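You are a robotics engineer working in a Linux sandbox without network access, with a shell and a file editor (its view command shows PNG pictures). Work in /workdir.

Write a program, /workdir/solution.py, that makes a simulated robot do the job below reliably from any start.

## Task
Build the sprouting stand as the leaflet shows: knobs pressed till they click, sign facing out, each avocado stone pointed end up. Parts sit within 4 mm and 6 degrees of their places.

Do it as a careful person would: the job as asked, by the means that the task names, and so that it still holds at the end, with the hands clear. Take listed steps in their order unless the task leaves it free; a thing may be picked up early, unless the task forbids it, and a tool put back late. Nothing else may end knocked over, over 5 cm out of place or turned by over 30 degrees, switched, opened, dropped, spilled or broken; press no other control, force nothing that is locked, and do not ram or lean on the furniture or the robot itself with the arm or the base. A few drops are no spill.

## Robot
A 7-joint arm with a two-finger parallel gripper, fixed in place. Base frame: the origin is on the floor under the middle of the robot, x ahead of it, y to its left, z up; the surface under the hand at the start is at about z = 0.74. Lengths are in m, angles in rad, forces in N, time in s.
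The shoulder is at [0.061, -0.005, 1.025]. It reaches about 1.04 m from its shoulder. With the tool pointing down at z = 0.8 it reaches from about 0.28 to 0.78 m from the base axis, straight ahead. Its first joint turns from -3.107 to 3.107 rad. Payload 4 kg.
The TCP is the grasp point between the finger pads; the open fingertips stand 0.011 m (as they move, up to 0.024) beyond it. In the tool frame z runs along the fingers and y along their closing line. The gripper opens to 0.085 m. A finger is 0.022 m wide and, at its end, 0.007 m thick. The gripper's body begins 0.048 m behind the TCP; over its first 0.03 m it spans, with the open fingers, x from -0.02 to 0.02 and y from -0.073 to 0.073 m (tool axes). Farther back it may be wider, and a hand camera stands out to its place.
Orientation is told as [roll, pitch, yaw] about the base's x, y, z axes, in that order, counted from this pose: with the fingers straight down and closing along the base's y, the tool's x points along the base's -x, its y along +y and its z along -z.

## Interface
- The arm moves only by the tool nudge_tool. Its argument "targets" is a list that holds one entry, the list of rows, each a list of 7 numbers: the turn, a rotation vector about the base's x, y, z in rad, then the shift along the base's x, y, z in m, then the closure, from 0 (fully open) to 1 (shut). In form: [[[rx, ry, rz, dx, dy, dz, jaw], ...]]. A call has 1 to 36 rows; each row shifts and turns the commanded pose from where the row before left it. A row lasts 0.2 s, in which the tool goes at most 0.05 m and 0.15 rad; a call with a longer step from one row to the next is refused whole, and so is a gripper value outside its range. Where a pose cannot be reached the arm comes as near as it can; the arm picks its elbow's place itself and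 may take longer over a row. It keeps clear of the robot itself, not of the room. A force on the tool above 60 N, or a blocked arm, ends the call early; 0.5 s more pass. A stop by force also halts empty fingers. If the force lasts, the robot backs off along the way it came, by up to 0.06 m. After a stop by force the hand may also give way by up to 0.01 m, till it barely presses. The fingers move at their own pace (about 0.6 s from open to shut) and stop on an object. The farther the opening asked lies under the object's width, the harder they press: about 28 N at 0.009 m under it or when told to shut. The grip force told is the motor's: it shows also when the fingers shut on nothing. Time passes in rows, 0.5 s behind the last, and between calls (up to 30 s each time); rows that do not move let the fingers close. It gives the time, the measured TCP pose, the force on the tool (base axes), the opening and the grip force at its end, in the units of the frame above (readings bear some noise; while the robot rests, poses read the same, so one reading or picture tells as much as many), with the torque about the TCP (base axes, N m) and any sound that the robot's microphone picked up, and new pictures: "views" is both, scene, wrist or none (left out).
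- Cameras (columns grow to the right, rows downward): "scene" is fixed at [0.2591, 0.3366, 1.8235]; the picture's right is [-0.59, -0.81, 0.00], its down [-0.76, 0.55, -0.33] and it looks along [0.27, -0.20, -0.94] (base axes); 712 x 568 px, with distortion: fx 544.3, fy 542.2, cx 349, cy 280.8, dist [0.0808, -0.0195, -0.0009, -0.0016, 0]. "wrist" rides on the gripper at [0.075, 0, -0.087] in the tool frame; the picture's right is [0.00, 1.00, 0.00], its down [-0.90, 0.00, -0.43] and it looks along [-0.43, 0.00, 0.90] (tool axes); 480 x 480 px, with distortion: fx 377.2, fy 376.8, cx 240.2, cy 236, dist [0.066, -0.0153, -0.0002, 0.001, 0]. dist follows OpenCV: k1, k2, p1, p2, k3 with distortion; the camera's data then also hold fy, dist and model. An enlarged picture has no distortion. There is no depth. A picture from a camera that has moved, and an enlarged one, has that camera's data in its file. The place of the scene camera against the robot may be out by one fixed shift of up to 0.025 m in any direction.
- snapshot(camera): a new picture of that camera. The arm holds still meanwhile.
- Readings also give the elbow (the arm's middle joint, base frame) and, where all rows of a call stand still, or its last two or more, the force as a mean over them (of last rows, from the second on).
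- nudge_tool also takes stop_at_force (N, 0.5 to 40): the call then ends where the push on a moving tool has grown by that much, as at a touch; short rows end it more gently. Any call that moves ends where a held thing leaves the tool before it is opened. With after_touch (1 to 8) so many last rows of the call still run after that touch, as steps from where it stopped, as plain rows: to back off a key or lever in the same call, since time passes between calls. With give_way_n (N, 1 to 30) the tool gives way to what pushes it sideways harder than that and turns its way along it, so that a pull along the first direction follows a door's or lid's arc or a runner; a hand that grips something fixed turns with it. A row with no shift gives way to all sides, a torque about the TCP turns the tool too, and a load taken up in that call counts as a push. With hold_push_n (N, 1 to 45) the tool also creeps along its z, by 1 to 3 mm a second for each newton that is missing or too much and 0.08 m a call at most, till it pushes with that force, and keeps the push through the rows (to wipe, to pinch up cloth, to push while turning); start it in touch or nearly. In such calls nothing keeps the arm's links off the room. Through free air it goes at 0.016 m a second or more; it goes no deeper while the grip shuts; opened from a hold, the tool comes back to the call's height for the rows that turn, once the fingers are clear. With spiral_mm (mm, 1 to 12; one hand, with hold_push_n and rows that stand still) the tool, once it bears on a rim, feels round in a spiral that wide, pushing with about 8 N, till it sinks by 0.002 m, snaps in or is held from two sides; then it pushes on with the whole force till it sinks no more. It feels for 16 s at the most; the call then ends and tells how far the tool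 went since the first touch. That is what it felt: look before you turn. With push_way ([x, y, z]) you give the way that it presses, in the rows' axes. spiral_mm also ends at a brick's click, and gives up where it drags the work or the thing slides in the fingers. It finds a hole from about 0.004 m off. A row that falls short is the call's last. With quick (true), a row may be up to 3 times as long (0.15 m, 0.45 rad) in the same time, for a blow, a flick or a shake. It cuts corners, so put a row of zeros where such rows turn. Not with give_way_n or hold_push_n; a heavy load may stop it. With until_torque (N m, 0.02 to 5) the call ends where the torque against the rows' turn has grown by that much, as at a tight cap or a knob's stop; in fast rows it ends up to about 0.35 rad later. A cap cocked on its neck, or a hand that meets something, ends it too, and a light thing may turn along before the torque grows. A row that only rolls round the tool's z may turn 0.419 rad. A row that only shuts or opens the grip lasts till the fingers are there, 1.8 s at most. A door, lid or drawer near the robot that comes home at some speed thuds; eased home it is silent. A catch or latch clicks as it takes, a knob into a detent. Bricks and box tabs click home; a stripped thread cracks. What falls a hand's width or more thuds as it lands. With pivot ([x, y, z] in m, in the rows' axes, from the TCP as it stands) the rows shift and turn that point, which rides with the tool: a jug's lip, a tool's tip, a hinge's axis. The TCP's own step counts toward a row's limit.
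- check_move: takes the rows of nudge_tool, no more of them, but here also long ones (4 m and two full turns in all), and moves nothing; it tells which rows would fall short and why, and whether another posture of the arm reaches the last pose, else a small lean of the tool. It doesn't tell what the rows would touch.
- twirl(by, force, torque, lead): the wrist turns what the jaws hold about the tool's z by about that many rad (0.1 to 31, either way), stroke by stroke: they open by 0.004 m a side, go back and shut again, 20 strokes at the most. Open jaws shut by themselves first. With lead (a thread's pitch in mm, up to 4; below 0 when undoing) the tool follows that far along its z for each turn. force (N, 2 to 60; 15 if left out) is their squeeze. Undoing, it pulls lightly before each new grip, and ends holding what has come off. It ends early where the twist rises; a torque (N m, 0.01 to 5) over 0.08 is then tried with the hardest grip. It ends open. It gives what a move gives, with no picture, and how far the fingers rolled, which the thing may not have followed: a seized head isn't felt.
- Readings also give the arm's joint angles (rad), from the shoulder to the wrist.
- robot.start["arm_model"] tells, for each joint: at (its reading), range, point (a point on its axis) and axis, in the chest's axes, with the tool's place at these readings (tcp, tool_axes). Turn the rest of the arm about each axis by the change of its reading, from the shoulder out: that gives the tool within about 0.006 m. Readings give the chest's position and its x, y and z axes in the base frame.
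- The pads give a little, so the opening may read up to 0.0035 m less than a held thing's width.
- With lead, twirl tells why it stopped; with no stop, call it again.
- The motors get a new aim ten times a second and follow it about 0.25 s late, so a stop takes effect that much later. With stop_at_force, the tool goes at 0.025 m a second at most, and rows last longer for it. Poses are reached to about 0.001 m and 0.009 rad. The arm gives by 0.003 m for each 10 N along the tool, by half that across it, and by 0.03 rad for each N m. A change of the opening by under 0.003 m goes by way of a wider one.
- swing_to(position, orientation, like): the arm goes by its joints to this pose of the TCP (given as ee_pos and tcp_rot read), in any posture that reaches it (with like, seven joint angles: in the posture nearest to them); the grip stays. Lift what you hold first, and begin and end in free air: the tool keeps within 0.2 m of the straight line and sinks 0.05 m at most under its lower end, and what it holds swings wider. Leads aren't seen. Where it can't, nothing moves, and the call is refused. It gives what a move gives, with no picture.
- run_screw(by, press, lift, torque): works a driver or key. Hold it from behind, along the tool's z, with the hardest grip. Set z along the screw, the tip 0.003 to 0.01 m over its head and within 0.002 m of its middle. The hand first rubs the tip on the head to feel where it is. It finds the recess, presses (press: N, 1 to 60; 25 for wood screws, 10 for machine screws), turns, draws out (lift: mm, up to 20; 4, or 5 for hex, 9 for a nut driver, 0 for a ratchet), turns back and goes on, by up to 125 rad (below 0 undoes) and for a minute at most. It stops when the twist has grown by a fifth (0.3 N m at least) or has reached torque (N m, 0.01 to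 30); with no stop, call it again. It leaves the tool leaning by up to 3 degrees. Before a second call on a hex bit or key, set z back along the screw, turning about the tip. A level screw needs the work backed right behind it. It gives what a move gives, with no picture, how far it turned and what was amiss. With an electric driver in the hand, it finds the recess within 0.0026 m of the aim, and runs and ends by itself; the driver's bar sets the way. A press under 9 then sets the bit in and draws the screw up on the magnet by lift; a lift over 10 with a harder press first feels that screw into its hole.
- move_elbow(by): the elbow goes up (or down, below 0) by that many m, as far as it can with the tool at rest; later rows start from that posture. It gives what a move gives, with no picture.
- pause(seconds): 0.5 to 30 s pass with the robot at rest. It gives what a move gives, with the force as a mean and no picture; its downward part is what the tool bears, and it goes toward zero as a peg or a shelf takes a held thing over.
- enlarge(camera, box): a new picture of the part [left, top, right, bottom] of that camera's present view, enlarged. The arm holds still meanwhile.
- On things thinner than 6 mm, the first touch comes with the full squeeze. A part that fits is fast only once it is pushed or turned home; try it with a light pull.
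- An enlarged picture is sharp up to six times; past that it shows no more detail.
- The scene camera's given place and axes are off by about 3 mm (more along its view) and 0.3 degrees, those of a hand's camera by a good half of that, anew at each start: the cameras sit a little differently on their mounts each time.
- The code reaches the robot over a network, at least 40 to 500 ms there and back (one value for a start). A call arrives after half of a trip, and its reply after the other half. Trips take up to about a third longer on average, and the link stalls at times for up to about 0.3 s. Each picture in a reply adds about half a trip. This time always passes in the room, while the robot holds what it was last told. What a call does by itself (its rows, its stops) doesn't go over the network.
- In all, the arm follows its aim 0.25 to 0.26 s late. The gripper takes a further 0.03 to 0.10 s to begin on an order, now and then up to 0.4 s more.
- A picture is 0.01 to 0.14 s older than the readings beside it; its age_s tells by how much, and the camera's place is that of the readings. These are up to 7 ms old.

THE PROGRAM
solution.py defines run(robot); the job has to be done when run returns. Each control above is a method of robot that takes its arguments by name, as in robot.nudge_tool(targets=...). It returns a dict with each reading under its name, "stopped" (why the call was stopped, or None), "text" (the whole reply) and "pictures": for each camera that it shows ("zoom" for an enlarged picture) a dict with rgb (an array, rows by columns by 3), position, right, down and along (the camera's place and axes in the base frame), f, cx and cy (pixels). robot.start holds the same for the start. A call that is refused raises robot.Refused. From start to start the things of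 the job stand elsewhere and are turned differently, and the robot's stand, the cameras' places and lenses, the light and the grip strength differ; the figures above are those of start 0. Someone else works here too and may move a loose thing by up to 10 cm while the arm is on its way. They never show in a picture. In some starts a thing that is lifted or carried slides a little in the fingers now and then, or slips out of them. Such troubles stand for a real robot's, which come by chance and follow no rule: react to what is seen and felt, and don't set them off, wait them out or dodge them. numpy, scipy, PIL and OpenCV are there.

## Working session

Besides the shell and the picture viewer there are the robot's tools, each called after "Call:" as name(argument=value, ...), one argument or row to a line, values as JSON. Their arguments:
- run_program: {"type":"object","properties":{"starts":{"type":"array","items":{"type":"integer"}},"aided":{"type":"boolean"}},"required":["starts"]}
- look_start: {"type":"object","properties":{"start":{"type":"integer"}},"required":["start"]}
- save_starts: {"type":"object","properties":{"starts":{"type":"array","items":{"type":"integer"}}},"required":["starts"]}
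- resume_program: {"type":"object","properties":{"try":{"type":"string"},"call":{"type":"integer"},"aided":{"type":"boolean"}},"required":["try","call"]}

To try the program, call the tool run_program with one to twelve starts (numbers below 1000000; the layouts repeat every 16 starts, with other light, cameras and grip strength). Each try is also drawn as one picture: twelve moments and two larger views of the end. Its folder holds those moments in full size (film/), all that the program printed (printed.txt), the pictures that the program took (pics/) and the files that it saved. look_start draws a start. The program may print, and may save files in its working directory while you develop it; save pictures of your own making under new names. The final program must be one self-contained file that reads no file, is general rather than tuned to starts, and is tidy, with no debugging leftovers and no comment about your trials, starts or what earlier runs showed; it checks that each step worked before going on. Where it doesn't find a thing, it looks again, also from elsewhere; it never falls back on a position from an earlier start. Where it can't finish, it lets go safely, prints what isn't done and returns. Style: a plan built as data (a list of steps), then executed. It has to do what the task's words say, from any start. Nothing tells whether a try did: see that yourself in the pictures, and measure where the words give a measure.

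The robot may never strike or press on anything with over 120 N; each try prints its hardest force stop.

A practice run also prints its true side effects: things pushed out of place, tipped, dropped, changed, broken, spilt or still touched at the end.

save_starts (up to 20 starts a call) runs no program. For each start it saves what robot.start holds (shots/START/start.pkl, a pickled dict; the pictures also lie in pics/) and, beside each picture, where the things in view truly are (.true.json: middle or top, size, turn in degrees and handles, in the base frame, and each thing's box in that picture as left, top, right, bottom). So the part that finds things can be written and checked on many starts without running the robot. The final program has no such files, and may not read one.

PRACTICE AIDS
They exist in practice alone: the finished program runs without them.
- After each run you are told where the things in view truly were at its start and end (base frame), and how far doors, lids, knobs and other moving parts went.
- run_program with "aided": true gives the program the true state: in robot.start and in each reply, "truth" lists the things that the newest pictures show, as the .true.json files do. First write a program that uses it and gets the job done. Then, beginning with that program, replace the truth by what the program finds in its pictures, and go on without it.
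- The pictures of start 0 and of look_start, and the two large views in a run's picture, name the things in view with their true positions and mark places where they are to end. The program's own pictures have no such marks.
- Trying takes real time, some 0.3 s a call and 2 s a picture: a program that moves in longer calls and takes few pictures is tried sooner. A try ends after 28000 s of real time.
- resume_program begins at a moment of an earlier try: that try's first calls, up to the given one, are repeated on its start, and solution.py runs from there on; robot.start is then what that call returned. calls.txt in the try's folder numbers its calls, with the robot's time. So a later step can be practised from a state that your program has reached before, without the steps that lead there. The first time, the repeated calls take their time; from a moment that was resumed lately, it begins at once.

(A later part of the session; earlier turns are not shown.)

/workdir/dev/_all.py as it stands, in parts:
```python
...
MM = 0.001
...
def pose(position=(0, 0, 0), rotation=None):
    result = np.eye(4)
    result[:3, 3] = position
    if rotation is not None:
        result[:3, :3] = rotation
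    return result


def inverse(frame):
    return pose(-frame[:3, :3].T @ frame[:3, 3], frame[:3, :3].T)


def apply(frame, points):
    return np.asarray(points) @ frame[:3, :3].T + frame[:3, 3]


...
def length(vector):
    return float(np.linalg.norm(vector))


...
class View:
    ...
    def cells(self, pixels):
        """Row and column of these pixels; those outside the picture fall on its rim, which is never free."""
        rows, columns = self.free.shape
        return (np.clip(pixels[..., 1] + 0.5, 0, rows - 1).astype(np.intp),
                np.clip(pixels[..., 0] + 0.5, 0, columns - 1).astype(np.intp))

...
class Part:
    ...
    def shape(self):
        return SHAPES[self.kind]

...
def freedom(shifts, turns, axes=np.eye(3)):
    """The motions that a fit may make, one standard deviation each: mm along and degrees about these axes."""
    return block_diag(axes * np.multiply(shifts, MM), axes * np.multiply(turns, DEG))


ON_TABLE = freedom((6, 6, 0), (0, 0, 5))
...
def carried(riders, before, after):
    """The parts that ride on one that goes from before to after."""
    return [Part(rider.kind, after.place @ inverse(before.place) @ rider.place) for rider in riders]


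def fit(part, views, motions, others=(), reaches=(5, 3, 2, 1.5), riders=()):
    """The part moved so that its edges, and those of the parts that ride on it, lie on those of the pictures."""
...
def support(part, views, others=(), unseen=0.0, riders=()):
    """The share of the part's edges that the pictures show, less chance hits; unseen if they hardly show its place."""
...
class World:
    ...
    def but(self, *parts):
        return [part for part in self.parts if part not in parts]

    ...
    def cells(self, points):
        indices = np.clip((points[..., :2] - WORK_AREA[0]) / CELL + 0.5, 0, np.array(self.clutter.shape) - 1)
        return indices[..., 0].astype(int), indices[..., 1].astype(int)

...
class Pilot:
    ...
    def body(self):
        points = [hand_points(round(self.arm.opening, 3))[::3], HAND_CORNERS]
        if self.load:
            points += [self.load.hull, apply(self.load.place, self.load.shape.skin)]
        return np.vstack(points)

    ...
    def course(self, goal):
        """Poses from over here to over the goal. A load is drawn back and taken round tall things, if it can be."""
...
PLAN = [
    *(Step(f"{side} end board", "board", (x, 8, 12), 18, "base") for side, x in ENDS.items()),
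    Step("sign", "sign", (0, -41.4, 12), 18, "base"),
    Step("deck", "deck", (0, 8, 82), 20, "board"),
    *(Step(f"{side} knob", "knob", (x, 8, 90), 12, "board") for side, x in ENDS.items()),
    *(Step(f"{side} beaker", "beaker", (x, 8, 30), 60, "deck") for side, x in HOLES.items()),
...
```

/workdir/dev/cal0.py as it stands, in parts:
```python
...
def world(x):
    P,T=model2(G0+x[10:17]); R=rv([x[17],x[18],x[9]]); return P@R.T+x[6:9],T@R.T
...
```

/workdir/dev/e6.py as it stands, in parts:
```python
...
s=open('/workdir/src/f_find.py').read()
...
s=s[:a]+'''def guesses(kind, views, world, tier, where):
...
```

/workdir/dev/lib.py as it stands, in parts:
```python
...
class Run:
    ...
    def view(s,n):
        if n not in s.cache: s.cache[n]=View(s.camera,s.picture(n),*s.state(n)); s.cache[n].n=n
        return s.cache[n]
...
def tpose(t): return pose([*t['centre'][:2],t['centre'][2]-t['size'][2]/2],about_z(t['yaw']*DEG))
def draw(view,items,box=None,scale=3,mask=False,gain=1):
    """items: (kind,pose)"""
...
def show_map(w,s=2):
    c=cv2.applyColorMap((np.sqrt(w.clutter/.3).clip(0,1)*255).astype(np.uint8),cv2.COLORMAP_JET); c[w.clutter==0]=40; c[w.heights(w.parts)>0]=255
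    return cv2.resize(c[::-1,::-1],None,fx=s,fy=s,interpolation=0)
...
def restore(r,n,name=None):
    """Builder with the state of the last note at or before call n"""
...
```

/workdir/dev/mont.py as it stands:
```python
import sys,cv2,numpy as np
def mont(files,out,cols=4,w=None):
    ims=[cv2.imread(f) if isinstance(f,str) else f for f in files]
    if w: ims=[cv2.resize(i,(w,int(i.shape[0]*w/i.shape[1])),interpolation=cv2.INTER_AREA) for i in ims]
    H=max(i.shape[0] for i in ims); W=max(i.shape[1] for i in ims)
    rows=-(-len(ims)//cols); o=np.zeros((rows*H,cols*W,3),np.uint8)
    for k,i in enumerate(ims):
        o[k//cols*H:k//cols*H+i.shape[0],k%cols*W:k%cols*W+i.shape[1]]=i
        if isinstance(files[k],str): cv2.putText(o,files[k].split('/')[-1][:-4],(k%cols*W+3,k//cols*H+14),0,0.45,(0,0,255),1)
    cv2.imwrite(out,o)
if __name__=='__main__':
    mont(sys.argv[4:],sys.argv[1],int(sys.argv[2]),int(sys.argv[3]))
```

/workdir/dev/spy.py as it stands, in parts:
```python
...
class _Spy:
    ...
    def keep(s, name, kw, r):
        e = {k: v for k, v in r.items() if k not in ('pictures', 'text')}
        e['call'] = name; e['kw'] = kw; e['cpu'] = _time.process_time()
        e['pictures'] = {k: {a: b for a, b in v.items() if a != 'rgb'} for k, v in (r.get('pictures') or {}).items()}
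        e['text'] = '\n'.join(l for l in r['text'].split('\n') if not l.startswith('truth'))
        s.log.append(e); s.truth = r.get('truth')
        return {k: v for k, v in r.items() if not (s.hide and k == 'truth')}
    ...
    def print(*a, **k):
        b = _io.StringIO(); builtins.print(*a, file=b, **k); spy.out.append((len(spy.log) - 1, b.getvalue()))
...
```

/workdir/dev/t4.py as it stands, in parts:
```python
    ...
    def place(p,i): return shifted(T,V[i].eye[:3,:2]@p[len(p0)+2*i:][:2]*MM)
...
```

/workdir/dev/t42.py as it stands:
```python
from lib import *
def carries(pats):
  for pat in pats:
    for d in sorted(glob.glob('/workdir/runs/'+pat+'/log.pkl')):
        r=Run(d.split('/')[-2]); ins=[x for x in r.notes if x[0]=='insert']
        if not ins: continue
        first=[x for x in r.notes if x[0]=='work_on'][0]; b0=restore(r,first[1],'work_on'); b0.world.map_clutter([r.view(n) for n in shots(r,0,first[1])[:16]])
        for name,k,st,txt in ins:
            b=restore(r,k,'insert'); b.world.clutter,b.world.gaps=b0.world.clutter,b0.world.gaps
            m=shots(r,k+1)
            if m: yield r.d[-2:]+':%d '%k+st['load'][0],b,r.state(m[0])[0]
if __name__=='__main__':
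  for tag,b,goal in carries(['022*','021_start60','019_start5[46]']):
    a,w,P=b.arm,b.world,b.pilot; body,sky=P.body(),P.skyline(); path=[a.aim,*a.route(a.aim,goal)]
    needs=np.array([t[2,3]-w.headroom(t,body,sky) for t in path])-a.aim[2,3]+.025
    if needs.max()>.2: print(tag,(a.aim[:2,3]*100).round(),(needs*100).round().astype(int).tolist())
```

```bash
cd /workdir; grep -E "aim_at|inspect" runs/024_start71/out.txt | cut -c1-200; echo; grep -E "aim_at|inspect" runs/024_start66/out.txt | cut -c1-200
```

```text
[68]   aim_at left end board [532.7 414.5 751.5] v68 -> [532.7 414.5 751.5]  0.0s
[77]   inspect board(532.3,414.0,796.5 y-91.1 t0.2) left end board -> None board(532.3,414.3,795.4 y-90.4 t0.2) 0.1s
[89]   aim_at right end board [527.3 173.2 751.5] v89 -> [527.3 173.2 751.5]  0.0s
[94]   inspect board(527.5,174.3,796.5 y-91.8 t0.1) right end board -> None board(527.4,174.4,796.0 y-91.1 t0.0) 0.1s
[107]   aim_at sign [481.  295.5 751.5] v107 -> [481.  295.5 751.5]  0.0s
[120]   inspect sign(480.9,295.3,780.5 y-91.5 t0.0) sign -> None sign(481.4,295.7,780.3 y-91.5 t0.1) 1.1s
[139]   aim_at deck [530.  296.5 821.5] v139 -> [529.7 297.1 821.5]  0.0s
[146]   aim_at deck [529.9 296.5 821.5] v146 -> [529.6 297.  821.5]  0.0s
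[150]   aim_at deck [530.  296.9 821.5] v150 -> [529.7 297.4 821.5]  0.0s
[156]   inspect deck(529.9,296.2,825.5 y88.5 t0.2) deck -> None deck(530.0,294.9,826.4 y88.5 t0.1) 0.3s
[169]   aim_at left knob [533.2 417.3 829.5] v169 -> [531.9 417.2 829.5]  0.0s
[176]   inspect knob(532.4,416.0,839.7 y-166.4 t0.3) left knob -> None knob(532.5,414.3,840.0 y-166.4 t0.3) 0.1s
[188]   aim_at right knob [527.4 176.7 829.5] v188 -> [527.7 178.3 829.5]  0.0s
[195]   inspect knob(528.2,178.0,839.7 y-166.0 t0.7) right knob -> None knob(527.3,174.6,840.1 y-165.9 t0.7) 0.4s
[209]   aim_at middle beaker [530.3 295.9 769.5] v209 -> [530.3 293.9 769.5]  0.1s
[217]   inspect beaker(530.1,292.7,815.5 y-166.2 t0.3) middle beaker -> None beaker(529.9,292.8,815.9 y-166.2 t0.1) 0.1s
[232]   aim_at left beaker [532.2 368.  769.5] v232 -> [532.3 365.9 769.5]  0.0s
[239]   inspect beaker(533.4,366.1,815.5 y-136.4 t0.2) left beaker -> None beaker(533.4,365.9,816.0 y-136.4 t0.1) 0.1s
[252]   aim_at right beaker [528.6 223.6 769.5] v252 -> [528.9 221.5 769.5]  0.1s
[261]   inspect beaker(527.7,222.2,815.5 y-106.4 t0.3) right beaker -> None beaker(528.2,221.6,815.6 y-106.4 t0.3) 0.1s
[277]   aim_at middle collar [530.3 296.1 853.5] v277 -> [529.9 293.2 853.5]  0.0s
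[286]   inspect collar(530.4,292.5,863.5 y-91.7 t0.2) middle collar -> None collar(530.3,292.6,864.5 y-91.7 t0.1) 0.2s
[300]   aim_at left collar [531.8 368.2 853.5] v300 -> [532.6 366.3 853.5]  0.0s
[309]   inspect collar(533.6,365.6,863.5 y-91.5 t0.0) left collar -> None collar(533.2,365.5,864.6 y-91.5 t0.1) 0.1s
[322]   aim_at right collar [528.6 224.1 853.5] v322 -> [528.1 221.8 853.5]  0.0s
[327]   inspect collar(527.6,220.5,863.5 y-91.4 t0.1) right collar -> None collar(527.9,220.9,864.4 y-91.4 t0.1) 0.2s
[339]   aim_at middle stone [530.1 296.3 857.5] v339 -> [530.  292.8 857.5]  0.0s
[353]   inspect stone(530.5,292.7,880.5 y-61.2 t0.1) middle stone -> None stone(529.8,292.6,881.4 y-61.2 t0.9) 1.1s
[368]   aim_at left stone [531.7 368.2 857.5] v368 -> [533.1 365.6 857.5]  0.0s
[383]   inspect stone(532.8,365.1,880.5 y-91.4 t0.2) left stone -> None stone(532.1,365.8,881.8 y-91.4 t0.6) 0.8s
[398]   aim_at right stone [528.3 223.9 857.5] v398 -> [527.7 220.4 857.5]  0.0s
[414]   inspect stone(528.0,220.4,880.6 y163.5 t0.2) right stone -> None stone(528.0,220.8,881.6 y163.5 t0.8) 0.8s

[67]   aim_at left end board [566.1 410.7 751.8] v67 -> [566.1 410.7 751.8]  0.0s
[73]   inspect board(566.5,410.5,796.8 y88.0 t0.3) left end board -> None board(566.8,410.6,796.2 y88.5 t0.4) 0.1s
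[84]   aim_at right end board [557.5 170.8 751.8] v84 -> [557.5 170.8 751.8]  0.0s
[93]   inspect board(557.8,171.0,796.8 y87.9 t0.2) right end board -> None board(557.8,171.0,796.1 y88.6 t0.2) 0.1s
[107]   aim_at sign [512.2 291.9 751.8] v107 -> [512.2 291.9 751.8]  0.0s
[122]   inspect sign(511.9,292.6,780.8 y-92.1 t0.1) sign -> None sign(511.1,292.3,780.4 y-92.1 t0.2) 0.9s
[137]   aim_at deck [562.1 289.8 821.8] v137 -> [562.4 290.1 821.8]  0.0s
[146]   inspect deck(562.5,291.4,825.8 y-92.1 t0.1) deck -> None deck(562.8,291.3,826.5 y-92.0 t0.1) 0.3s
[159]   aim_at left knob [567.6 408.5 829.8] v159 -> [567.9 408.2 829.8]  0.0s
[168]   inspect knob(567.0,409.2,840.0 y177.4 t0.6) left knob -> None knob(566.7,410.7,840.3 y177.4 t0.5) 0.1s
[181]   aim_at right knob [557.8 169.2 829.8] v181 -> [558.  169.9 829.8]  0.0s
[189]   inspect knob(557.7,170.4,840.0 y177.6 t0.3) right knob -> None knob(558.4,170.7,840.4 y177.6 t0.1) 0.1s
[199]   aim_at middle beaker [562.5 288.9 769.8] v199 -> [563.3 290.4 769.8]  0.1s
[208]   inspect beaker(563.2,289.9,815.8 y177.5 t0.4) middle beaker -> None beaker(563.1,290.2,815.9 y177.5 t0.1) 0.1s
[221]   aim_at left beaker [564.6 361.8 769.8] v221 -> [565.  363.3 769.8]  0.1s
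[227]   inspect beaker(564.5,363.0,815.8 y-47.1 t0.2) left beaker -> None beaker(564.7,363.2,816.1 y-47.1 t0.3) 0.1s
[247]   aim_at right beaker [559.  218.4 769.8] v247 -> [559.3 219.9 769.8]  0.0s
[256]   inspect beaker(559.4,219.8,815.8 y-47.0 t0.3) right beaker -> None beaker(558.9,219.9,815.9 y-47.0 t0.1) 0.1s
[270]   aim_at middle collar [562.  290.  853.8] v270 -> [562.  291.5 853.8]  0.0s
[276]   inspect collar(562.6,291.6,863.8 y-92.2 t0.2) middle collar -> None collar(562.8,291.9,864.6 y-92.2 t0.2) 0.1s
[289]   aim_at left collar [565.  361.9 853.8] v289 -> [565.7 363.6 853.8]  0.0s
[298]   inspect collar(565.4,363.1,863.8 y-92.4 t0.2) left collar -> None collar(565.5,362.9,864.7 y-92.4 t0.2) 0.1s
[309]   aim_at right collar [559.7 217.8 853.8] v309 -> [560.  219.9 853.8]  0.0s
[318]   inspect collar(560.8,219.5,863.8 y-91.8 t0.4) right collar -> None collar(560.6,219.5,864.3 y-91.8 t0.2) 0.1s
[330]   aim_at middle stone [561.8 290.2 857.8] v330 -> [562.3 291.7 857.8]  0.1s
[344]   inspect stone(563.0,291.8,880.8 y-62.0 t0.1) middle stone -> None stone(562.5,291.9,881.1 y-62.0 t1.0) 0.9s
[356]   aim_at left stone [564.7 362.1 857.8] v356 -> [565.2 363.  857.8]  0.0s
[371]   inspect stone(565.2,363.4,880.8 y-77.5 t0.1) left stone -> None stone(565.2,363.3,881.1 y-77.5 t1.4) 0.9s
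[385]   aim_at right stone [559.2 216.8 857.8] v385 -> [560.7 218.2 857.8]  0.0s
[399]   inspect stone(560.3,218.3,880.8 y132.4 t0.1) right stone -> None stone(560.8,218.7,880.9 y132.4 t0.6) 0.9s
```

```bash
cd /workdir/dev; export OMP_NUM_THREADS=1 OPENBLAS_NUM_THREADS=1; cat > q14.py <<'E'
from lib import *
import re
for d in sorted(sum((glob.glob('/workdir/runs/'+a) for a in sys.argv[1:]),[])):
    if not os.path.exists(d+'/log.pkl'): continue
    r=Run(d.split('/')[-1]); o=''
    for n,t in r.out:
        m=re.match(r'\s+aim_at (.*?) \[(.*?)\] v(\d+) -> \[(.*?)\]',t)
        if not m: continue
        st=[s for s in PLAN if s.name==m[1]][0]; g=np.array(m[2].split(),float); a=np.array(m[4].split(),float)
        T=[t for e in r.log[:n+1] for t in e.get('truth') or [] if t['name'].endswith('base')]
        B=tpose(T[-1]); seat=apply(B,np.array(st.seat)*MM)*1e3
        e=B[:3,:3].T@(g-seat); 
        o+=' %s%+.0f%+.0f'%(st.kind[:2],e[0],e[1])
    print(d[-2:],o)
E
timeout 300 python q14.py '022*' '023*' '024*'
python - <<'E'
from lib import *
r=Run('024_start71')
ims=[]
for n in (139,169,188):
    b=restore(r,n,'aim_at'); v=r.view(n)
    ims.append(draw(v,[(p.kind,p.place) for p in b.world.parts if p.step or p.kind=='base'],box=(0,0,480,480),scale=1.35))
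cv2.imwrite('/workdir/dev/o.png',np.hstack(ims))
E
```

```text
57  bo-1+0 bo-0-1 si-0-1 de-1-1 kn-1-2 kn-1-2 kn-2-1 kn-1-2 kn-1-2 kn-1-1 kn-1-1 kn-2-2 be-2-1 be-1-2 be-1-1 co-2-1 co-2-1 co-2-1 st-2-1 st-1-0 st-2-1
58  bo+0-0 bo+1+1 si+1+1 de+2+1 kn+2+1 kn-0+1 be+2+2 be+2+2 be+2+2 co+1+1 co+1+1 co+2+1 st+1+1 st+2+1 st+1+1
59  bo-1-1 bo-0+0 si-0-0 de-1-1 kn-1-1 kn-2+0 be-1-0 be-1-0 be-1-0 be-1+0 be-1+0 be-1+0 be-1+0 be-1+0 be-1-0 be-1+0 be-1-0 be-1-0 be+0-0 be-1-0 be-0-0 co-2-0 co-1-0 co-2+0 st-2+0 st-2-0 st-2+0
61  bo+1-0 bo+0+0 si+1-0 de-1-0 kn-1-0 kn-1-1 be-1-1 be-0-1 be-0-1 co-0-0 co-1-0 co-1-0 st-1-0 st-1+0 st-0-1
62  bo-0-0 bo+1-0 si+0-0 si-0+0 de+2+1 kn+2+1 kn-0-0 be+1+0 be+1+1 be+2+0 co+1+1 co+1+1 co+1+0 st+0+1 st+1+1 st-0+0
63  bo+2-1 bo+1+0 si+1+1 de+0-0 kn+2-1 kn+1+1 be+2+1 be+2-0 be+1+1 co+1-0 co+1-0 co+1+0 st+1+0 st+2+0 st+1+0
64  bo+0+1 bo-0-0 si-0+0 de-0+0 kn+0+1 kn+0-0 be-0-0 be+0+1 be+0-0 co-0+0 co-1+1 co+0+0 st+0+1 st+1+1 st-0+0
65  bo+0-0 bo-0+1 si+0+0 de+0+1 kn+1+1 kn+1+1 be+0+1 be+0+1 be+0+1 co+0+1 co+0+1 co+1+1 st+1+1 st+0-0 st-0+17 st+1+1
66  bo-0+1 bo-0+1 si+1+1 de+1+1 kn+2+2 kn+2+1 be+2+2 be+1+1 be+0+1 co+1+1 co+1+2 co+1+1 st+0+1 st+1+1 st+2+1
67  bo+0-1 bo-1+0 si+1+0 de+0-0 kn+1-1 kn-0+1 be+1-0 be+1-1 be+1+0 co+0-0 co+0-1 co+0+0 st+0-1 st+1-1 st+1+0
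68  bo-0+0 bo-0-0 si-0+0 de-2-0 de-2+0 de-1+0 kn+0+1 kn-1-0 be-2+0 be-2+0 be-1-0 co-1+0 co-2+0 co-1+0 st-1+0 st-1+0 st-2+0
69  bo-1+1 bo-0+0 si-1-0 si-1-1 si-0-1 si+1+1 de+1-0 kn+2+1 kn+2-0 be+1-1 be+1-0 be+1-0 co+1-1 co+1+0 co+1-0 st+1+0 st+1+0 st+1+0
70  bo+1+1 bo+1-0 si+0+1 de+1+0 kn+1+1 kn+2-0 be+1+0 be+0+1 be+0+1 co-0+1 co-1+2 co-0+0 st-1+1 st-0+2 st-0+0
71  bo+0+1 bo+2-1 si+0+0 de-2-0 de-2-0 de-2-0 kn-2+1 kn-2-1 be-1+0 be-1+1 be-1-0 co-1+0 co-1+1 co-1-0 st-1+0 st-1+0 st-1-0
```

View /workdir/dev/o.png

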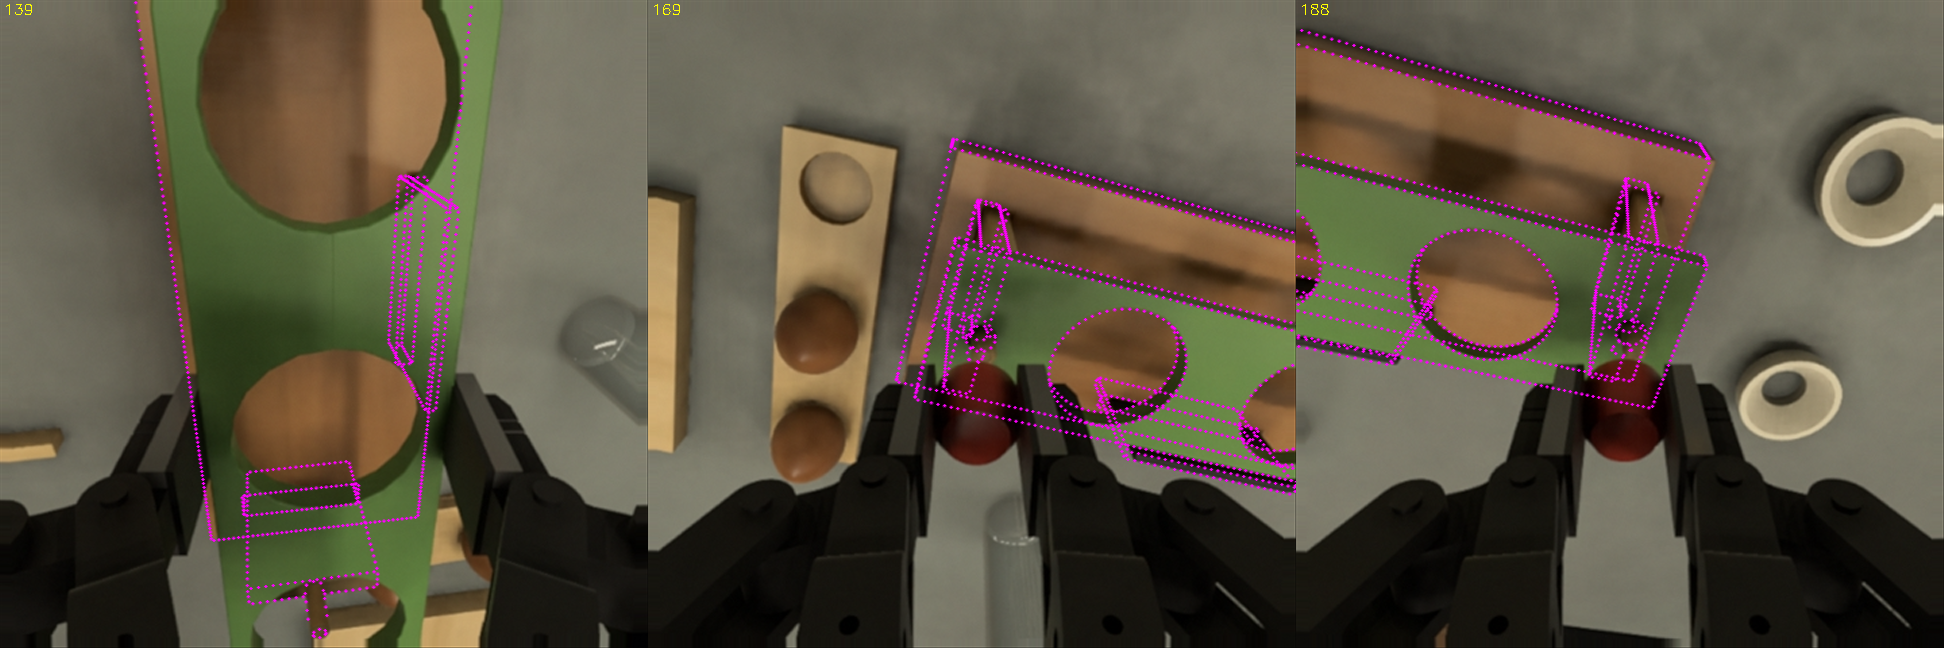

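```bash
cd /workdir/dev; export OMP_NUM_THREADS=1 OPENBLAS_NUM_THREADS=1; cat > t46.py <<'E'
from lib import *
import re
for d in sorted(sum((glob.glob('/workdir/runs/'+a) for a in sys.argv[1:]),[])):
    r=Run(d.split('/')[-1]); outs=['','','']
    first=[x for x in r.notes if x[0]=='work_on'][0]; B0=[p for k,p,i in first[2]['parts'] if k=='base'][0]
    T0=[t for e in r.log[:first[1]+1] for t in e.get('truth') or [] if t['name'].endswith('base')][-1]
    for name,n,st,txt in r.notes:
        if name!='aim_at': continue
        step=[s for s in PLAN if txt.startswith(s.name)][0]
        if step.kind not in('board','sign','deck'): continue
        T=[t for e in r.log[:n+1] for t in e.get('truth') or [] if t['name'].endswith('base')][-1]
        if length(np.array(T['centre'])-T0['centre'])>.0015: continue
        b=restore(r,n,'aim_at'); v=r.view(n); w=b.world
        held=Part(b.pilot.load.kind,v.tool@b.pilot.load.place)
        base=Part('base',B0); riders=carried(w.seated,w.base,base); others=[*w.but(w.base,*w.seated),held]
        for i,m in enumerate((ON_TABLE,freedom((.3,.3,0),(0,0,.15)),freedom((.12,.12,0),(0,0,.06)))):
            f=fit(base,[v],m,others,(8,5,3,2,1.5) if i==0 else (3,2,1.5),riders)
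            e=(inverse(B0)@f.place@pose(np.array(step.seat)*MM))[:3,3]*1e3-step.seat
            outs[i]+=' %s%+.1f%+.1f(%.2f)'%(step.kind[:2],e[0],e[1],support(f,[v],others,riders=carried(riders,base,f)))
    for o in outs: print(d[-2:],o)
E
timeout 500 python t46.py '023*' '024*'
```

```text
62  bo-0.1-0.6(0.47) bo+1.0-0.1(0.58) si-0.3-0.1(0.51) si-0.4+0.3(0.54) de+1.8+1.0(0.51)
62  bo-0.1-0.5(0.47) bo+0.2-0.0(0.55) si-0.1-0.1(0.51) si-0.1+0.3(0.54) de+0.1+0.6(0.34)
62  bo-0.1-0.4(0.46) bo+0.1+0.0(0.54) si-0.0-0.0(0.51) si-0.0+0.3(0.54) de-0.0+0.0(0.26)
63  bo+1.7-1.0(0.47) bo-0.4-0.5(0.47) si+0.7+0.2(0.58) de+0.2-0.7(0.66)
63  bo+0.4-1.0(0.50) bo-0.3-0.1(0.45) si+0.2+0.2(0.58) de+0.1+0.1(0.47)
63  bo+0.3-0.9(0.47) bo-0.1-0.1(0.44) si+0.0+0.2(0.57) de+0.0+0.1(0.45)
64  bo+0.2-0.1(0.45) bo-0.1+0.2(0.43) si-0.0-0.3(0.40) de-0.1-0.1(0.67)
64  bo+0.2-0.1(0.45) bo-0.1+0.2(0.43) si-0.0-0.3(0.42) de-0.1-0.1(0.67)
64  bo+0.1-0.1(0.43) bo-0.1+0.2(0.43) si+0.0-0.1(0.43) de-0.0-0.1(0.66)
65  bo+0.4-0.5(0.43) bo-0.3+0.2(0.49) si-0.1+0.0(0.49) de+0.3+0.3(0.57)
65  bo+0.3-0.5(0.43) bo-0.2+0.2(0.49) si-0.1+0.0(0.49) de+0.2+0.3(0.58)
65  bo+0.2-0.4(0.41) bo-0.2+0.1(0.48) si-0.0+0.0(0.49) de+0.1+0.2(0.55)
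66  bo+0.2-0.1(0.72) bo+0.2+0.1(0.39) si+0.8-0.3(0.63) de+1.1+0.3(0.55)
66  bo+0.1-0.1(0.72) bo+0.1+0.1(0.39) si-0.2-0.2(0.63) de+0.8+0.3(0.52)
66  bo+0.1-0.1(0.72) bo+0.1+0.0(0.39) si-0.0-0.1(0.62) de+0.1+0.2(0.42)
67  bo+0.1-0.0(0.45) bo-0.9-0.3(0.47) si+0.3+0.2(0.53) de+0.2-0.1(0.48)
67  bo+0.1-0.1(0.45) bo-0.8-0.3(0.46) si+0.3+0.2(0.53) de+0.2-0.1(0.48)
67  bo+0.0-0.1(0.43) bo+0.0-0.2(0.39) si+0.1+0.1(0.50) de+0.1-0.1(0.47)
68  bo+0.1+0.0(0.45) bo+0.2-0.1(0.47) si+0.0+0.2(0.49) de-1.4-0.1(0.50) de-1.7+0.1(0.44) de-0.5+0.2(0.44)
68  bo+0.1+0.0(0.45) bo+0.2-0.1(0.46) si+0.0+0.1(0.49) de+0.2-0.1(0.52) de-0.1+0.1(0.39) de-0.2+0.2(0.41)
68  bo+0.1+0.0(0.45) bo+0.2-0.1(0.45) si+0.0+0.1(0.46) de+0.0-0.1(0.49) de+0.0+0.0(0.41) de-0.0+0.1(0.35)
69  bo-0.7-0.3(0.45) bo-0.1-0.0(0.66) si+0.6-0.2(0.28) si+0.2-0.7(0.27) si-1.4-0.7(0.31) si+0.7+0.2(0.31) de+0.4-0.6(0.57)
69  bo-0.1-0.3(0.44) bo-0.1-0.0(0.66) si-0.3-0.1(0.23) si+0.6-0.0(0.32) si+0.2+0.1(0.35) si+0.6+0.2(0.30) de+0.3-0.6(0.57)
69  bo+0.0-0.2(0.43) bo-0.0-0.1(0.66) si+0.0+0.1(0.18) si+0.1-0.0(0.28) si+0.1+0.1(0.35) si+0.1+0.2(0.26) de+0.1-0.4(0.56)
70  bo+0.3-0.2(0.39) bo+0.6+0.2(0.49) si+0.3+0.3(0.41) de+0.4+0.1(0.59)
70  bo+0.2-0.2(0.39) bo+0.5+0.2(0.48) si+0.1+0.3(0.40) de+0.2+0.0(0.58)
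70  bo+0.0-0.2(0.38) bo+0.1+0.2(0.45) si+0.0+0.2(0.36) de+0.0+0.0(0.58)
71  bo-0.0-0.3(0.57) bo+1.3-0.0(0.48) si+0.2+0.2(0.60) de-2.0-0.2(0.61) de-1.9-0.3(0.67) de-2.3-0.2(0.61)
71  bo-0.0-0.3(0.57) bo+1.0+0.0(0.46) si+0.1+0.2(0.60) de+0.1-0.2(0.55) de+0.1-0.3(0.55) de-0.1-0.2(0.55)
71  bo-0.0-0.2(0.57) bo-0.0+0.1(0.41) si+0.0+0.1(0.59) de+0.0-0.1(0.54) de+0.0-0.2(0.50) de-0.0-0.2(0.53)
```

```bash
cd /workdir/dev; export OMP_NUM_THREADS=1 OPENBLAS_NUM_THREADS=1; rm -f o.png; python - <<'E'
from lib import *
ims=[]
for pat,k in (('023_start62',1),('023_start63',0),('024_start71',1)):
    r=Run(pat)
    first=[x for x in r.notes if x[0]=='work_on'][0]; B0=[p for k_,p,i in first[2]['parts'] if k_=='base'][0]
    n=[x[1] for x in r.notes if x[0]=='aim_at'][k]
    b=restore(r,n,'aim_at'); v=r.view(n)
    ims.append(draw(v,[('base',B0)],box=(60,0,420,360),scale=1.8,gain=1.4))
cv2.imwrite('/workdir/dev/o.png',np.hstack(ims))
E
```

```text
(no output)
```

View /workdir/dev/o.png

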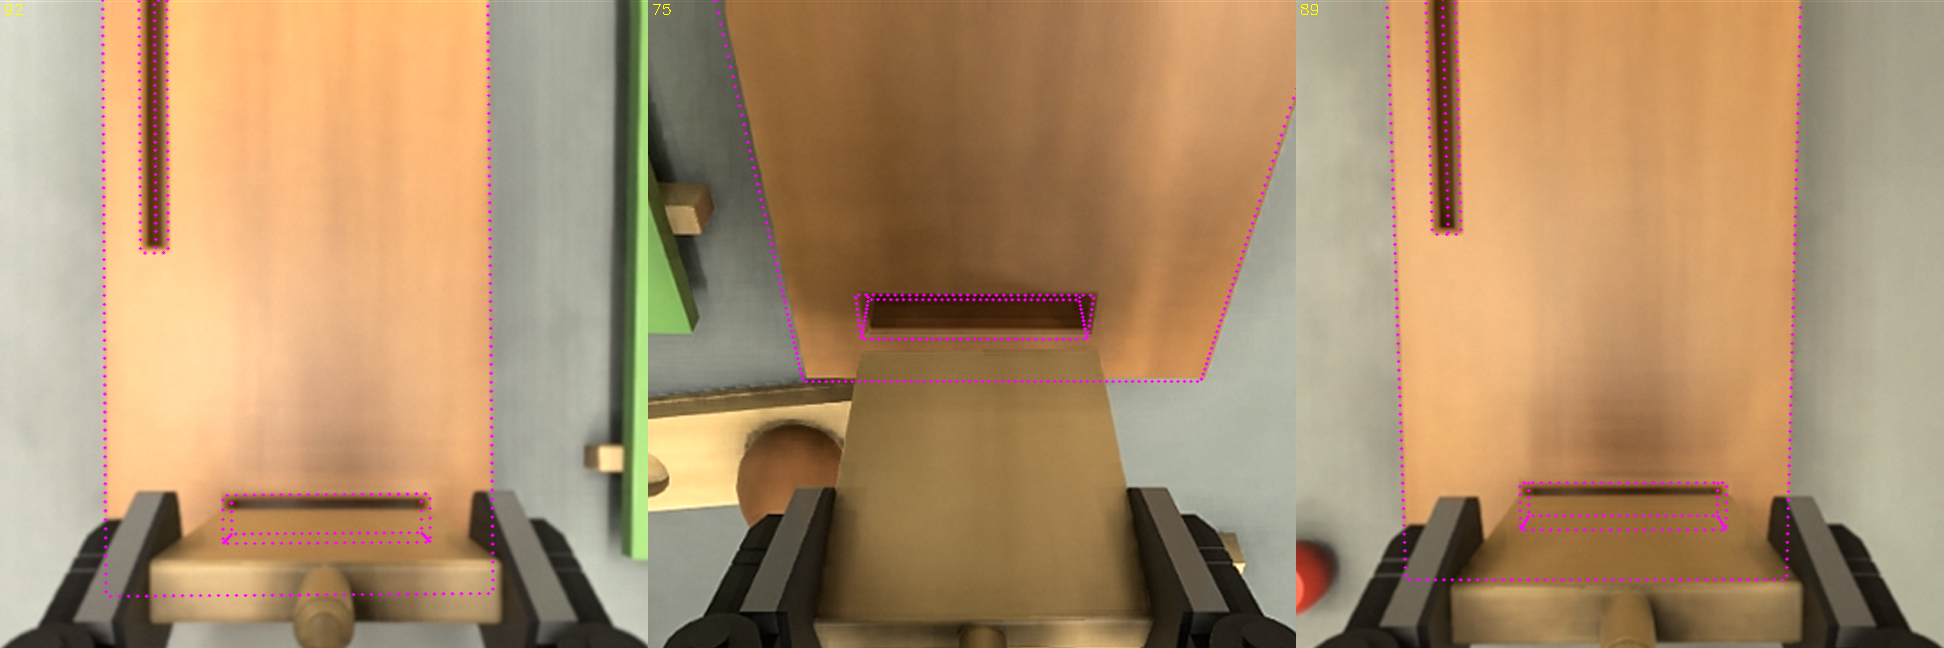

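```bash
cd /workdir/dev; export OMP_NUM_THREADS=1 OPENBLAS_NUM_THREADS=1; cat > t47.py <<'E'
from lib import *
import re,collections
res=collections.defaultdict(list)
for d in sorted(sum((glob.glob('/workdir/runs/'+a) for a in sys.argv[1:]),[])):
    r=Run(d.split('/')[-1])
    first=[x for x in r.notes if x[0]=='work_on'][0]; B0=[p for k,p,i in first[2]['parts'] if k=='base'][0]
    T0=[t for e in r.log[:first[1]+1] for t in e.get('truth') or [] if t['name'].endswith('base')][-1]
    for name,n,st,txt in r.notes:
        if name!='aim_at': continue
        step=[s for s in PLAN if txt.startswith(s.name)][0]
        if step.kind not in('board','sign','deck'): continue
        T=[t for e in r.log[:n+1] for t in e.get('truth') or [] if t['name'].endswith('base')][-1]
        if length(np.array(T['centre'])-T0['centre'])>.0015: continue
        b=restore(r,n,'aim_at'); v=r.view(n); w=b.world
        held=Part(b.pilot.load.kind,v.tool@b.pilot.load.place)
        others=[*w.but(w.base,*w.seated),held]
        for off in (0,2.5,-5):
          base=Part('base',B0@pose([off*MM,0,0])); riders=carried(w.seated,w.base,base)
          for nm,m,re_ in (('loose',ON_TABLE,(8,5,3,2,1.5)),('.15',freedom((.15,6,0),(0,0,5),B0[:3,:3]),(5,3,2,1.5)),('0',freedom((0,6,0),(0,0,5),B0[:3,:3]),(8,5,3,2,1.5))):
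            f=fit(base,[v],m,others,re_,riders)
            e=(inverse(B0)@f.place@pose(np.array(step.seat)*MM))[:3,3]*1e3-step.seat
            res[step.kind,off,nm].append((e[0],support(f,[v],others,riders=carried(riders,base,f))))
for k,v in res.items():
    v=np.array(v); print(k,'err',' '.join('%+.1f'%x for x in v[:14,0]),'| sup',' '.join('%.0f'%(100*x) for x in v[:14,1]))
E
timeout 550 python t47.py '023*' '024*'
```

```text
('board', 0, 'loose') err -0.1 +1.0 +1.7 -0.4 +0.2 -0.1 +0.4 -0.3 +0.2 +0.2 +0.1 -0.9 +0.1 +0.2 | sup 47 58 47 47 45 43 43 49 72 39 45 47 45 47
('board', 0, '.15') err -0.1 +0.1 +0.3 -0.2 +0.2 -0.1 +0.3 -0.2 +0.1 +0.1 +0.1 -0.4 +0.1 +0.2 | sup 48 55 49 45 45 43 43 49 72 39 44 42 45 47
('board', 0, '0') err -0.0 +0.0 +0.0 +0.0 +0.0 -0.0 +0.0 +0.0 +0.0 -0.0 +0.0 -0.0 -0.0 -0.0 | sup 47 54 39 44 43 43 34 45 71 40 44 42 42 45
('board', 2.5, 'loose') err -0.1 +4.3 +1.7 +0.7 +2.4 -0.1 +0.4 +0.9 +0.2 +0.2 +0.1 +4.0 +0.1 +0.2 | sup 47 59 47 49 54 43 43 49 72 39 44 47 45 46
('board', 2.5, '.15') err +2.3 +2.5 +2.0 +2.6 +2.4 +2.4 +2.2 +2.9 +2.5 +2.5 +2.4 +3.1 +2.0 +2.5 | sup 23 48 43 40 54 29 32 51 52 22 18 29 35 30
('board', 2.5, '0') err +2.5 +2.5 +2.5 +2.5 +2.5 +2.5 +2.5 +2.5 +2.5 +2.5 +2.5 +2.5 +2.5 +2.5 | sup 21 48 27 39 52 28 26 46 52 22 17 26 16 29
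('board', -5, 'loose') err -2.2 -4.5 -7.1 -2.8 -5.7 -4.8 -5.7 -5.7 -3.7 -4.6 -5.2 -2.6 -4.7 -3.8 | sup 28 52 46 41 50 29 34 42 57 28 27 51 29 30
('board', -5, '.15') err -4.9 -4.9 -5.1 -5.0 -5.2 -5.0 -5.5 -5.3 -5.0 -5.0 -5.1 -5.0 -4.8 -4.6 | sup 18 51 37 36 47 28 33 38 50 28 27 30 28 20
('board', -5, '0') err -5.0 -5.0 -5.0 -5.0 -5.0 -5.0 -5.0 -5.0 -5.0 -5.0 -5.0 -5.0 -5.0 -5.0 | sup 19 51 37 36 46 27 23 33 50 28 26 30 26 22
('sign', 0, 'loose') err -0.3 -0.4 +0.7 -0.0 -0.1 +0.8 +0.3 +0.0 +0.6 +0.2 -1.4 +0.7 +0.3 +0.2 | sup 51 54 58 40 49 63 53 49 28 27 31 31 41 60
('sign', 0, '.15') err -0.0 -0.0 +0.1 +0.0 -0.0 -0.1 +0.1 +0.0 -0.6 -0.2 -0.3 +0.2 +0.0 +0.1 | sup 51 54 58 40 50 62 53 49 26 24 30 27 40 60
('sign', 0, '0') err -0.0 -0.0 -0.0 +0.0 -0.0 -0.1 +0.0 -0.0 -0.4 -0.3 -0.4 -0.0 -0.0 +0.0 | sup 51 54 57 40 50 62 52 49 25 24 30 26 40 59
('sign', 2.5, 'loose') err +1.1 +1.6 +0.7 +1.9 +1.7 +0.8 +2.1 +1.8 +0.6 +0.7 -1.4 +0.7 +1.6 +2.0 | sup 51 54 58 40 49 63 53 50 28 32 31 31 41 59
('sign', 2.5, '.15') err +2.5 +2.5 +2.5 +2.5 +2.5 +2.4 +2.5 +2.4 +2.9 +2.8 +2.8 +2.6 +2.5 +2.5 | sup 50 52 58 39 47 63 50 46 25 28 26 31 39 58
('sign', 2.5, '0') err +2.5 +2.5 +2.5 +2.5 +2.5 +2.4 +2.5 +2.5 +2.8 +2.9 +2.8 +2.5 +2.5 +2.5 | sup 50 52 58 39 47 62 50 47 24 31 26 30 39 58
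('sign', -5, 'loose') err -4.9 -5.1 -4.1 -2.8 -3.9 -3.5 -3.7 -4.1 -3.9 -4.8 -4.1 -4.5 -4.6 -5.2 | sup 52 52 55 39 46 60 50 49 26 27 30 29 40 58
('sign', -5, '.15') err -5.0 -5.0 -5.0 -5.0 -5.0 -5.1 -5.0 -5.0 -5.4 -4.9 -5.4 -5.0 -5.0 -5.0 | sup 52 52 56 40 49 58 50 49 26 29 29 30 41 58
('sign', -5, '0') err -5.0 -5.0 -5.0 -5.0 -5.0 -5.1 -5.0 -5.0 -5.4 -5.0 -5.0 -5.0 -5.0 -5.0 | sup 52 52 56 40 48 59 50 49 25 29 33 30 41 59
('deck', 0, 'loose') err +1.8 +0.2 -0.1 +0.3 +1.1 +0.2 -1.4 -1.7 -0.5 +0.4 +0.4 -2.0 -1.9 -2.3 | sup 51 66 67 57 55 48 50 44 44 57 59 61 67 61
('deck', 0, '.15') err +0.0 +0.1 -0.0 +0.1 +0.1 +0.1 +0.1 +0.0 -0.0 +0.1 +0.1 +0.0 +0.0 -0.0 | sup 36 66 66 56 47 47 51 39 39 57 58 55 55 55
('deck', 0, '0') err +0.1 -0.0 -0.0 +0.0 +0.0 -0.0 +0.0 +0.0 +0.0 -0.0 -0.0 +0.0 +0.0 +0.0 | sup 36 66 66 56 46 46 51 39 40 56 57 55 55 54
('deck', 2.5, 'loose') err +1.8 +0.2 -0.1 +0.3 +1.1 +0.2 +0.5 +0.4 -0.5 +0.4 +0.4 +0.1 +0.9 -0.3 | sup 51 66 67 57 55 48 52 37 44 57 60 57 56 55
('deck', 2.5, '.15') err +2.4 +2.4 +2.5 +2.6 +2.5 +2.5 +2.5 +2.5 +2.5 +2.5 +2.5 +2.5 +2.5 +2.6 | sup 46 54 51 42 41 42 46 31 33 45 62 49 45 46
('deck', 2.5, '0') err +2.5 +2.5 +2.5 +2.5 +2.5 +2.5 +2.5 +2.5 +2.5 +2.5 +2.5 +2.5 +2.5 +2.5 | sup 45 56 51 43 41 42 46 31 33 44 62 49 45 46
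('deck', -5, 'loose') err -7.9 -3.1 -0.1 -5.3 -4.7 -3.0 -2.2 -1.8 -1.0 -5.9 -3.9 -2.0 -2.0 -2.4 | sup 40 53 67 44 37 40 47 45 44 44 48 61 66 62
('deck', -5, '.15') err -4.9 -5.0 -5.0 -5.1 -5.0 -5.1 -5.0 -4.9 -5.0 -5.0 -5.0 -5.0 -4.9 -5.0 | sup 39 44 44 45 37 32 33 31 30 41 51 50 53 49
('deck', -5, '0') err -5.0 -5.0 -5.0 -5.0 -5.0 -5.0 -5.0 -5.0 -5.0 -5.0 -5.0 -5.0 -5.0 -5.0 | sup 41 44 43 46 38 32 34 30 30 41 52 49 52 49
```

```bash
cd /workdir/dev; export OMP_NUM_THREADS=1 OPENBLAS_NUM_THREADS=1; cat q13.py; timeout 300 python q13.py '02[34]*'; cat t45.py; cat sub.py
```

```text
from lib import *
import re,collections
D=collections.defaultdict(list)
for d in sorted(glob.glob('/workdir/runs/'+sys.argv[1]+'/log.pkl')):
    n=d.split('/')[-2]; r=Run(n); L=r.log
    for name,k,st,txt in r.notes:
        if name!='insert': continue
        z=L[k]['ee_pos'][2]; z0=z-.025; top=z; m=k+1
        while L[m]['call']!='snapshot' and m<len(L)-1:
            if L[m]['call']=='nudge_tool': top=max(top,(L[m-1].get('ee_pos',[0,0,z])[2]+np.cumsum(np.array(L[m]['kw']['targets'][0])[:,5])).max())
            m+=1
        D[st['load'][0]].append(round((top-z0)*100))
for k in D: print(k,sorted(D[k]))
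board [4, 4, 5, 6, 7, 7, 7, 7, 8, 8, 8, 11, 11, 11, 11, 12, 12, 22, 26, 31]
sign [4, 5, 6, 7, 8, 11, 12, 12, 12, 18]
deck [11, 11, 11, 11, 11, 11, 12, 12, 12, 30]
knob [12, 12, 12, 12, 12, 12, 12, 12, 12, 12, 12, 12, 12, 12, 12, 12, 12, 12, 13, 21]
beaker [11, 11, 11, 11, 11, 12, 12, 13, 13, 13, 13, 13, 13, 13, 13, 13, 13, 13, 13, 13, 13, 13, 14, 14, 14, 14, 14, 14, 14, 17]
collar [14, 14, 14, 14, 14, 14, 14, 14, 15, 15, 15, 15, 15, 15, 15, 15, 15, 15, 15, 16, 16, 16, 16, 16, 16, 16, 27, 31, 31, 31, 31]
stone [6, 15, 15, 15, 15, 15, 15, 15, 15, 15, 15, 15, 15, 15, 15, 15, 16, 16, 16, 17, 18, 18, 18, 18, 19, 19, 19, 29, 29, 30, 31, 31, 31, 31]
from t42 import *
for tag,b,goal in carries(['022*','021_start60','019_start5[46]','015_start3[5-9]']):
    a,w,P=b.arm,b.world,b.pilot; body=P.body(); old=P.clearing([a.aim,*a.route(a.aim,goal)],P.skyline()); new=P.course(goal)
    def top(p): return round((max(t[2,3] for t in p)-a.aim[2,3]+.025)*100)
    def gap(t): return ndimage.map_coordinates(w.gaps,((apply(t,body)-[*WORK_AREA[0],w.table+CELL/2])/CELL).T,order=1,mode='nearest').min()
    if max(top(old),top(new))>19 or len(old)!=len(new): print(f'{tag} {top(old)}>{top(new)} n{len(new)-len(old)} g{gap(a.aim)*1e3:.0f}/{min(map(gap,new))*1e3:.0f}',end=' | ')
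def sub(path, old, new, count=1):
    path='/workdir/'+path; s=open(path).read(); assert old in s,(path,old); open(path,'w').write(s.replace(old,new,count))
```

```bash
cd /workdir/dev; export OMP_NUM_THREADS=1 OPENBLAS_NUM_THREADS=1; cat t42.py; rm -f o.png; cat > t48.py <<'E'
from t42 import *
import copy
ims=[]; keep=[]
for tag,b,goal in carries(['023*','024*','022*']):
    a,w,P=b.arm,b.world,b.pilot; body=P.body(); new=P.course(goal)
    top=round((max(t[2,3] for t in new)-a.aim[2,3]+.025)*100)
    keep.append((tag,w,a.aim.copy(),a.opening,P.load,goal,b.robot.start))
    if top>20:
        im=show_map(w,1).copy(); im=cv2.resize(im,None,fx=1.5,fy=1.5,interpolation=0)
        def px(p):
            i,j=w.cells(p); return np.c_[(w.clutter.shape[1]-1-j)*1.5,(w.clutter.shape[0]-1-i)*1.5].astype(int)
        for t,c in ((a.aim,(255,0,255)),(goal,(0,255,0))): cv2.polylines(im,[cv2.convexHull(px(apply(t,body)))],True,c,1)
        cv2.polylines(im,[px(np.array([t[:3,3] for t in new]))],False,(255,0,255),1)
        cv2.putText(im,f'{tag} {top}',(3,252),0,.5,(255,255,255),1); ims.append(im)
pickle.dump(keep,open('/tmp/carries.pkl','wb'))
while len(ims)%5: ims.append(ims[0]*0)
cv2.imwrite('o.png',np.vstack([np.hstack(ims[i:i+5]) for i in range(0,len(ims),5)]))
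E
timeout 560 python t48.py
```

```text
from lib import *
def carries(pats):
  for pat in pats:
    for d in sorted(glob.glob('/workdir/runs/'+pat+'/log.pkl')):
        r=Run(d.split('/')[-2]); ins=[x for x in r.notes if x[0]=='insert']
        if not ins: continue
        first=[x for x in r.notes if x[0]=='work_on'][0]; b0=restore(r,first[1],'work_on'); b0.world.map_clutter([r.view(n) for n in shots(r,0,first[1])[:16]])
        for name,k,st,txt in ins:
            b=restore(r,k,'insert'); b.world.clutter,b.world.gaps=b0.world.clutter,b0.world.gaps
            m=shots(r,k+1)
            if m: yield r.d[-2:]+':%d '%k+st['load'][0],b,r.state(m[0])[0]
if __name__=='__main__':
  for tag,b,goal in carries(['022*','021_start60','019_start5[46]']):
    a,w,P=b.arm,b.world,b.pilot; body,sky=P.body(),P.skyline(); path=[a.aim,*a.route(a.aim,goal)]
    needs=np.array([t[2,3]-w.headroom(t,body,sky) for t in path])-a.aim[2,3]+.025
    if needs.max()>.2: print(tag,(a.aim[:2,3]*100).round(),(needs*100).round().astype(int).tolist())
```

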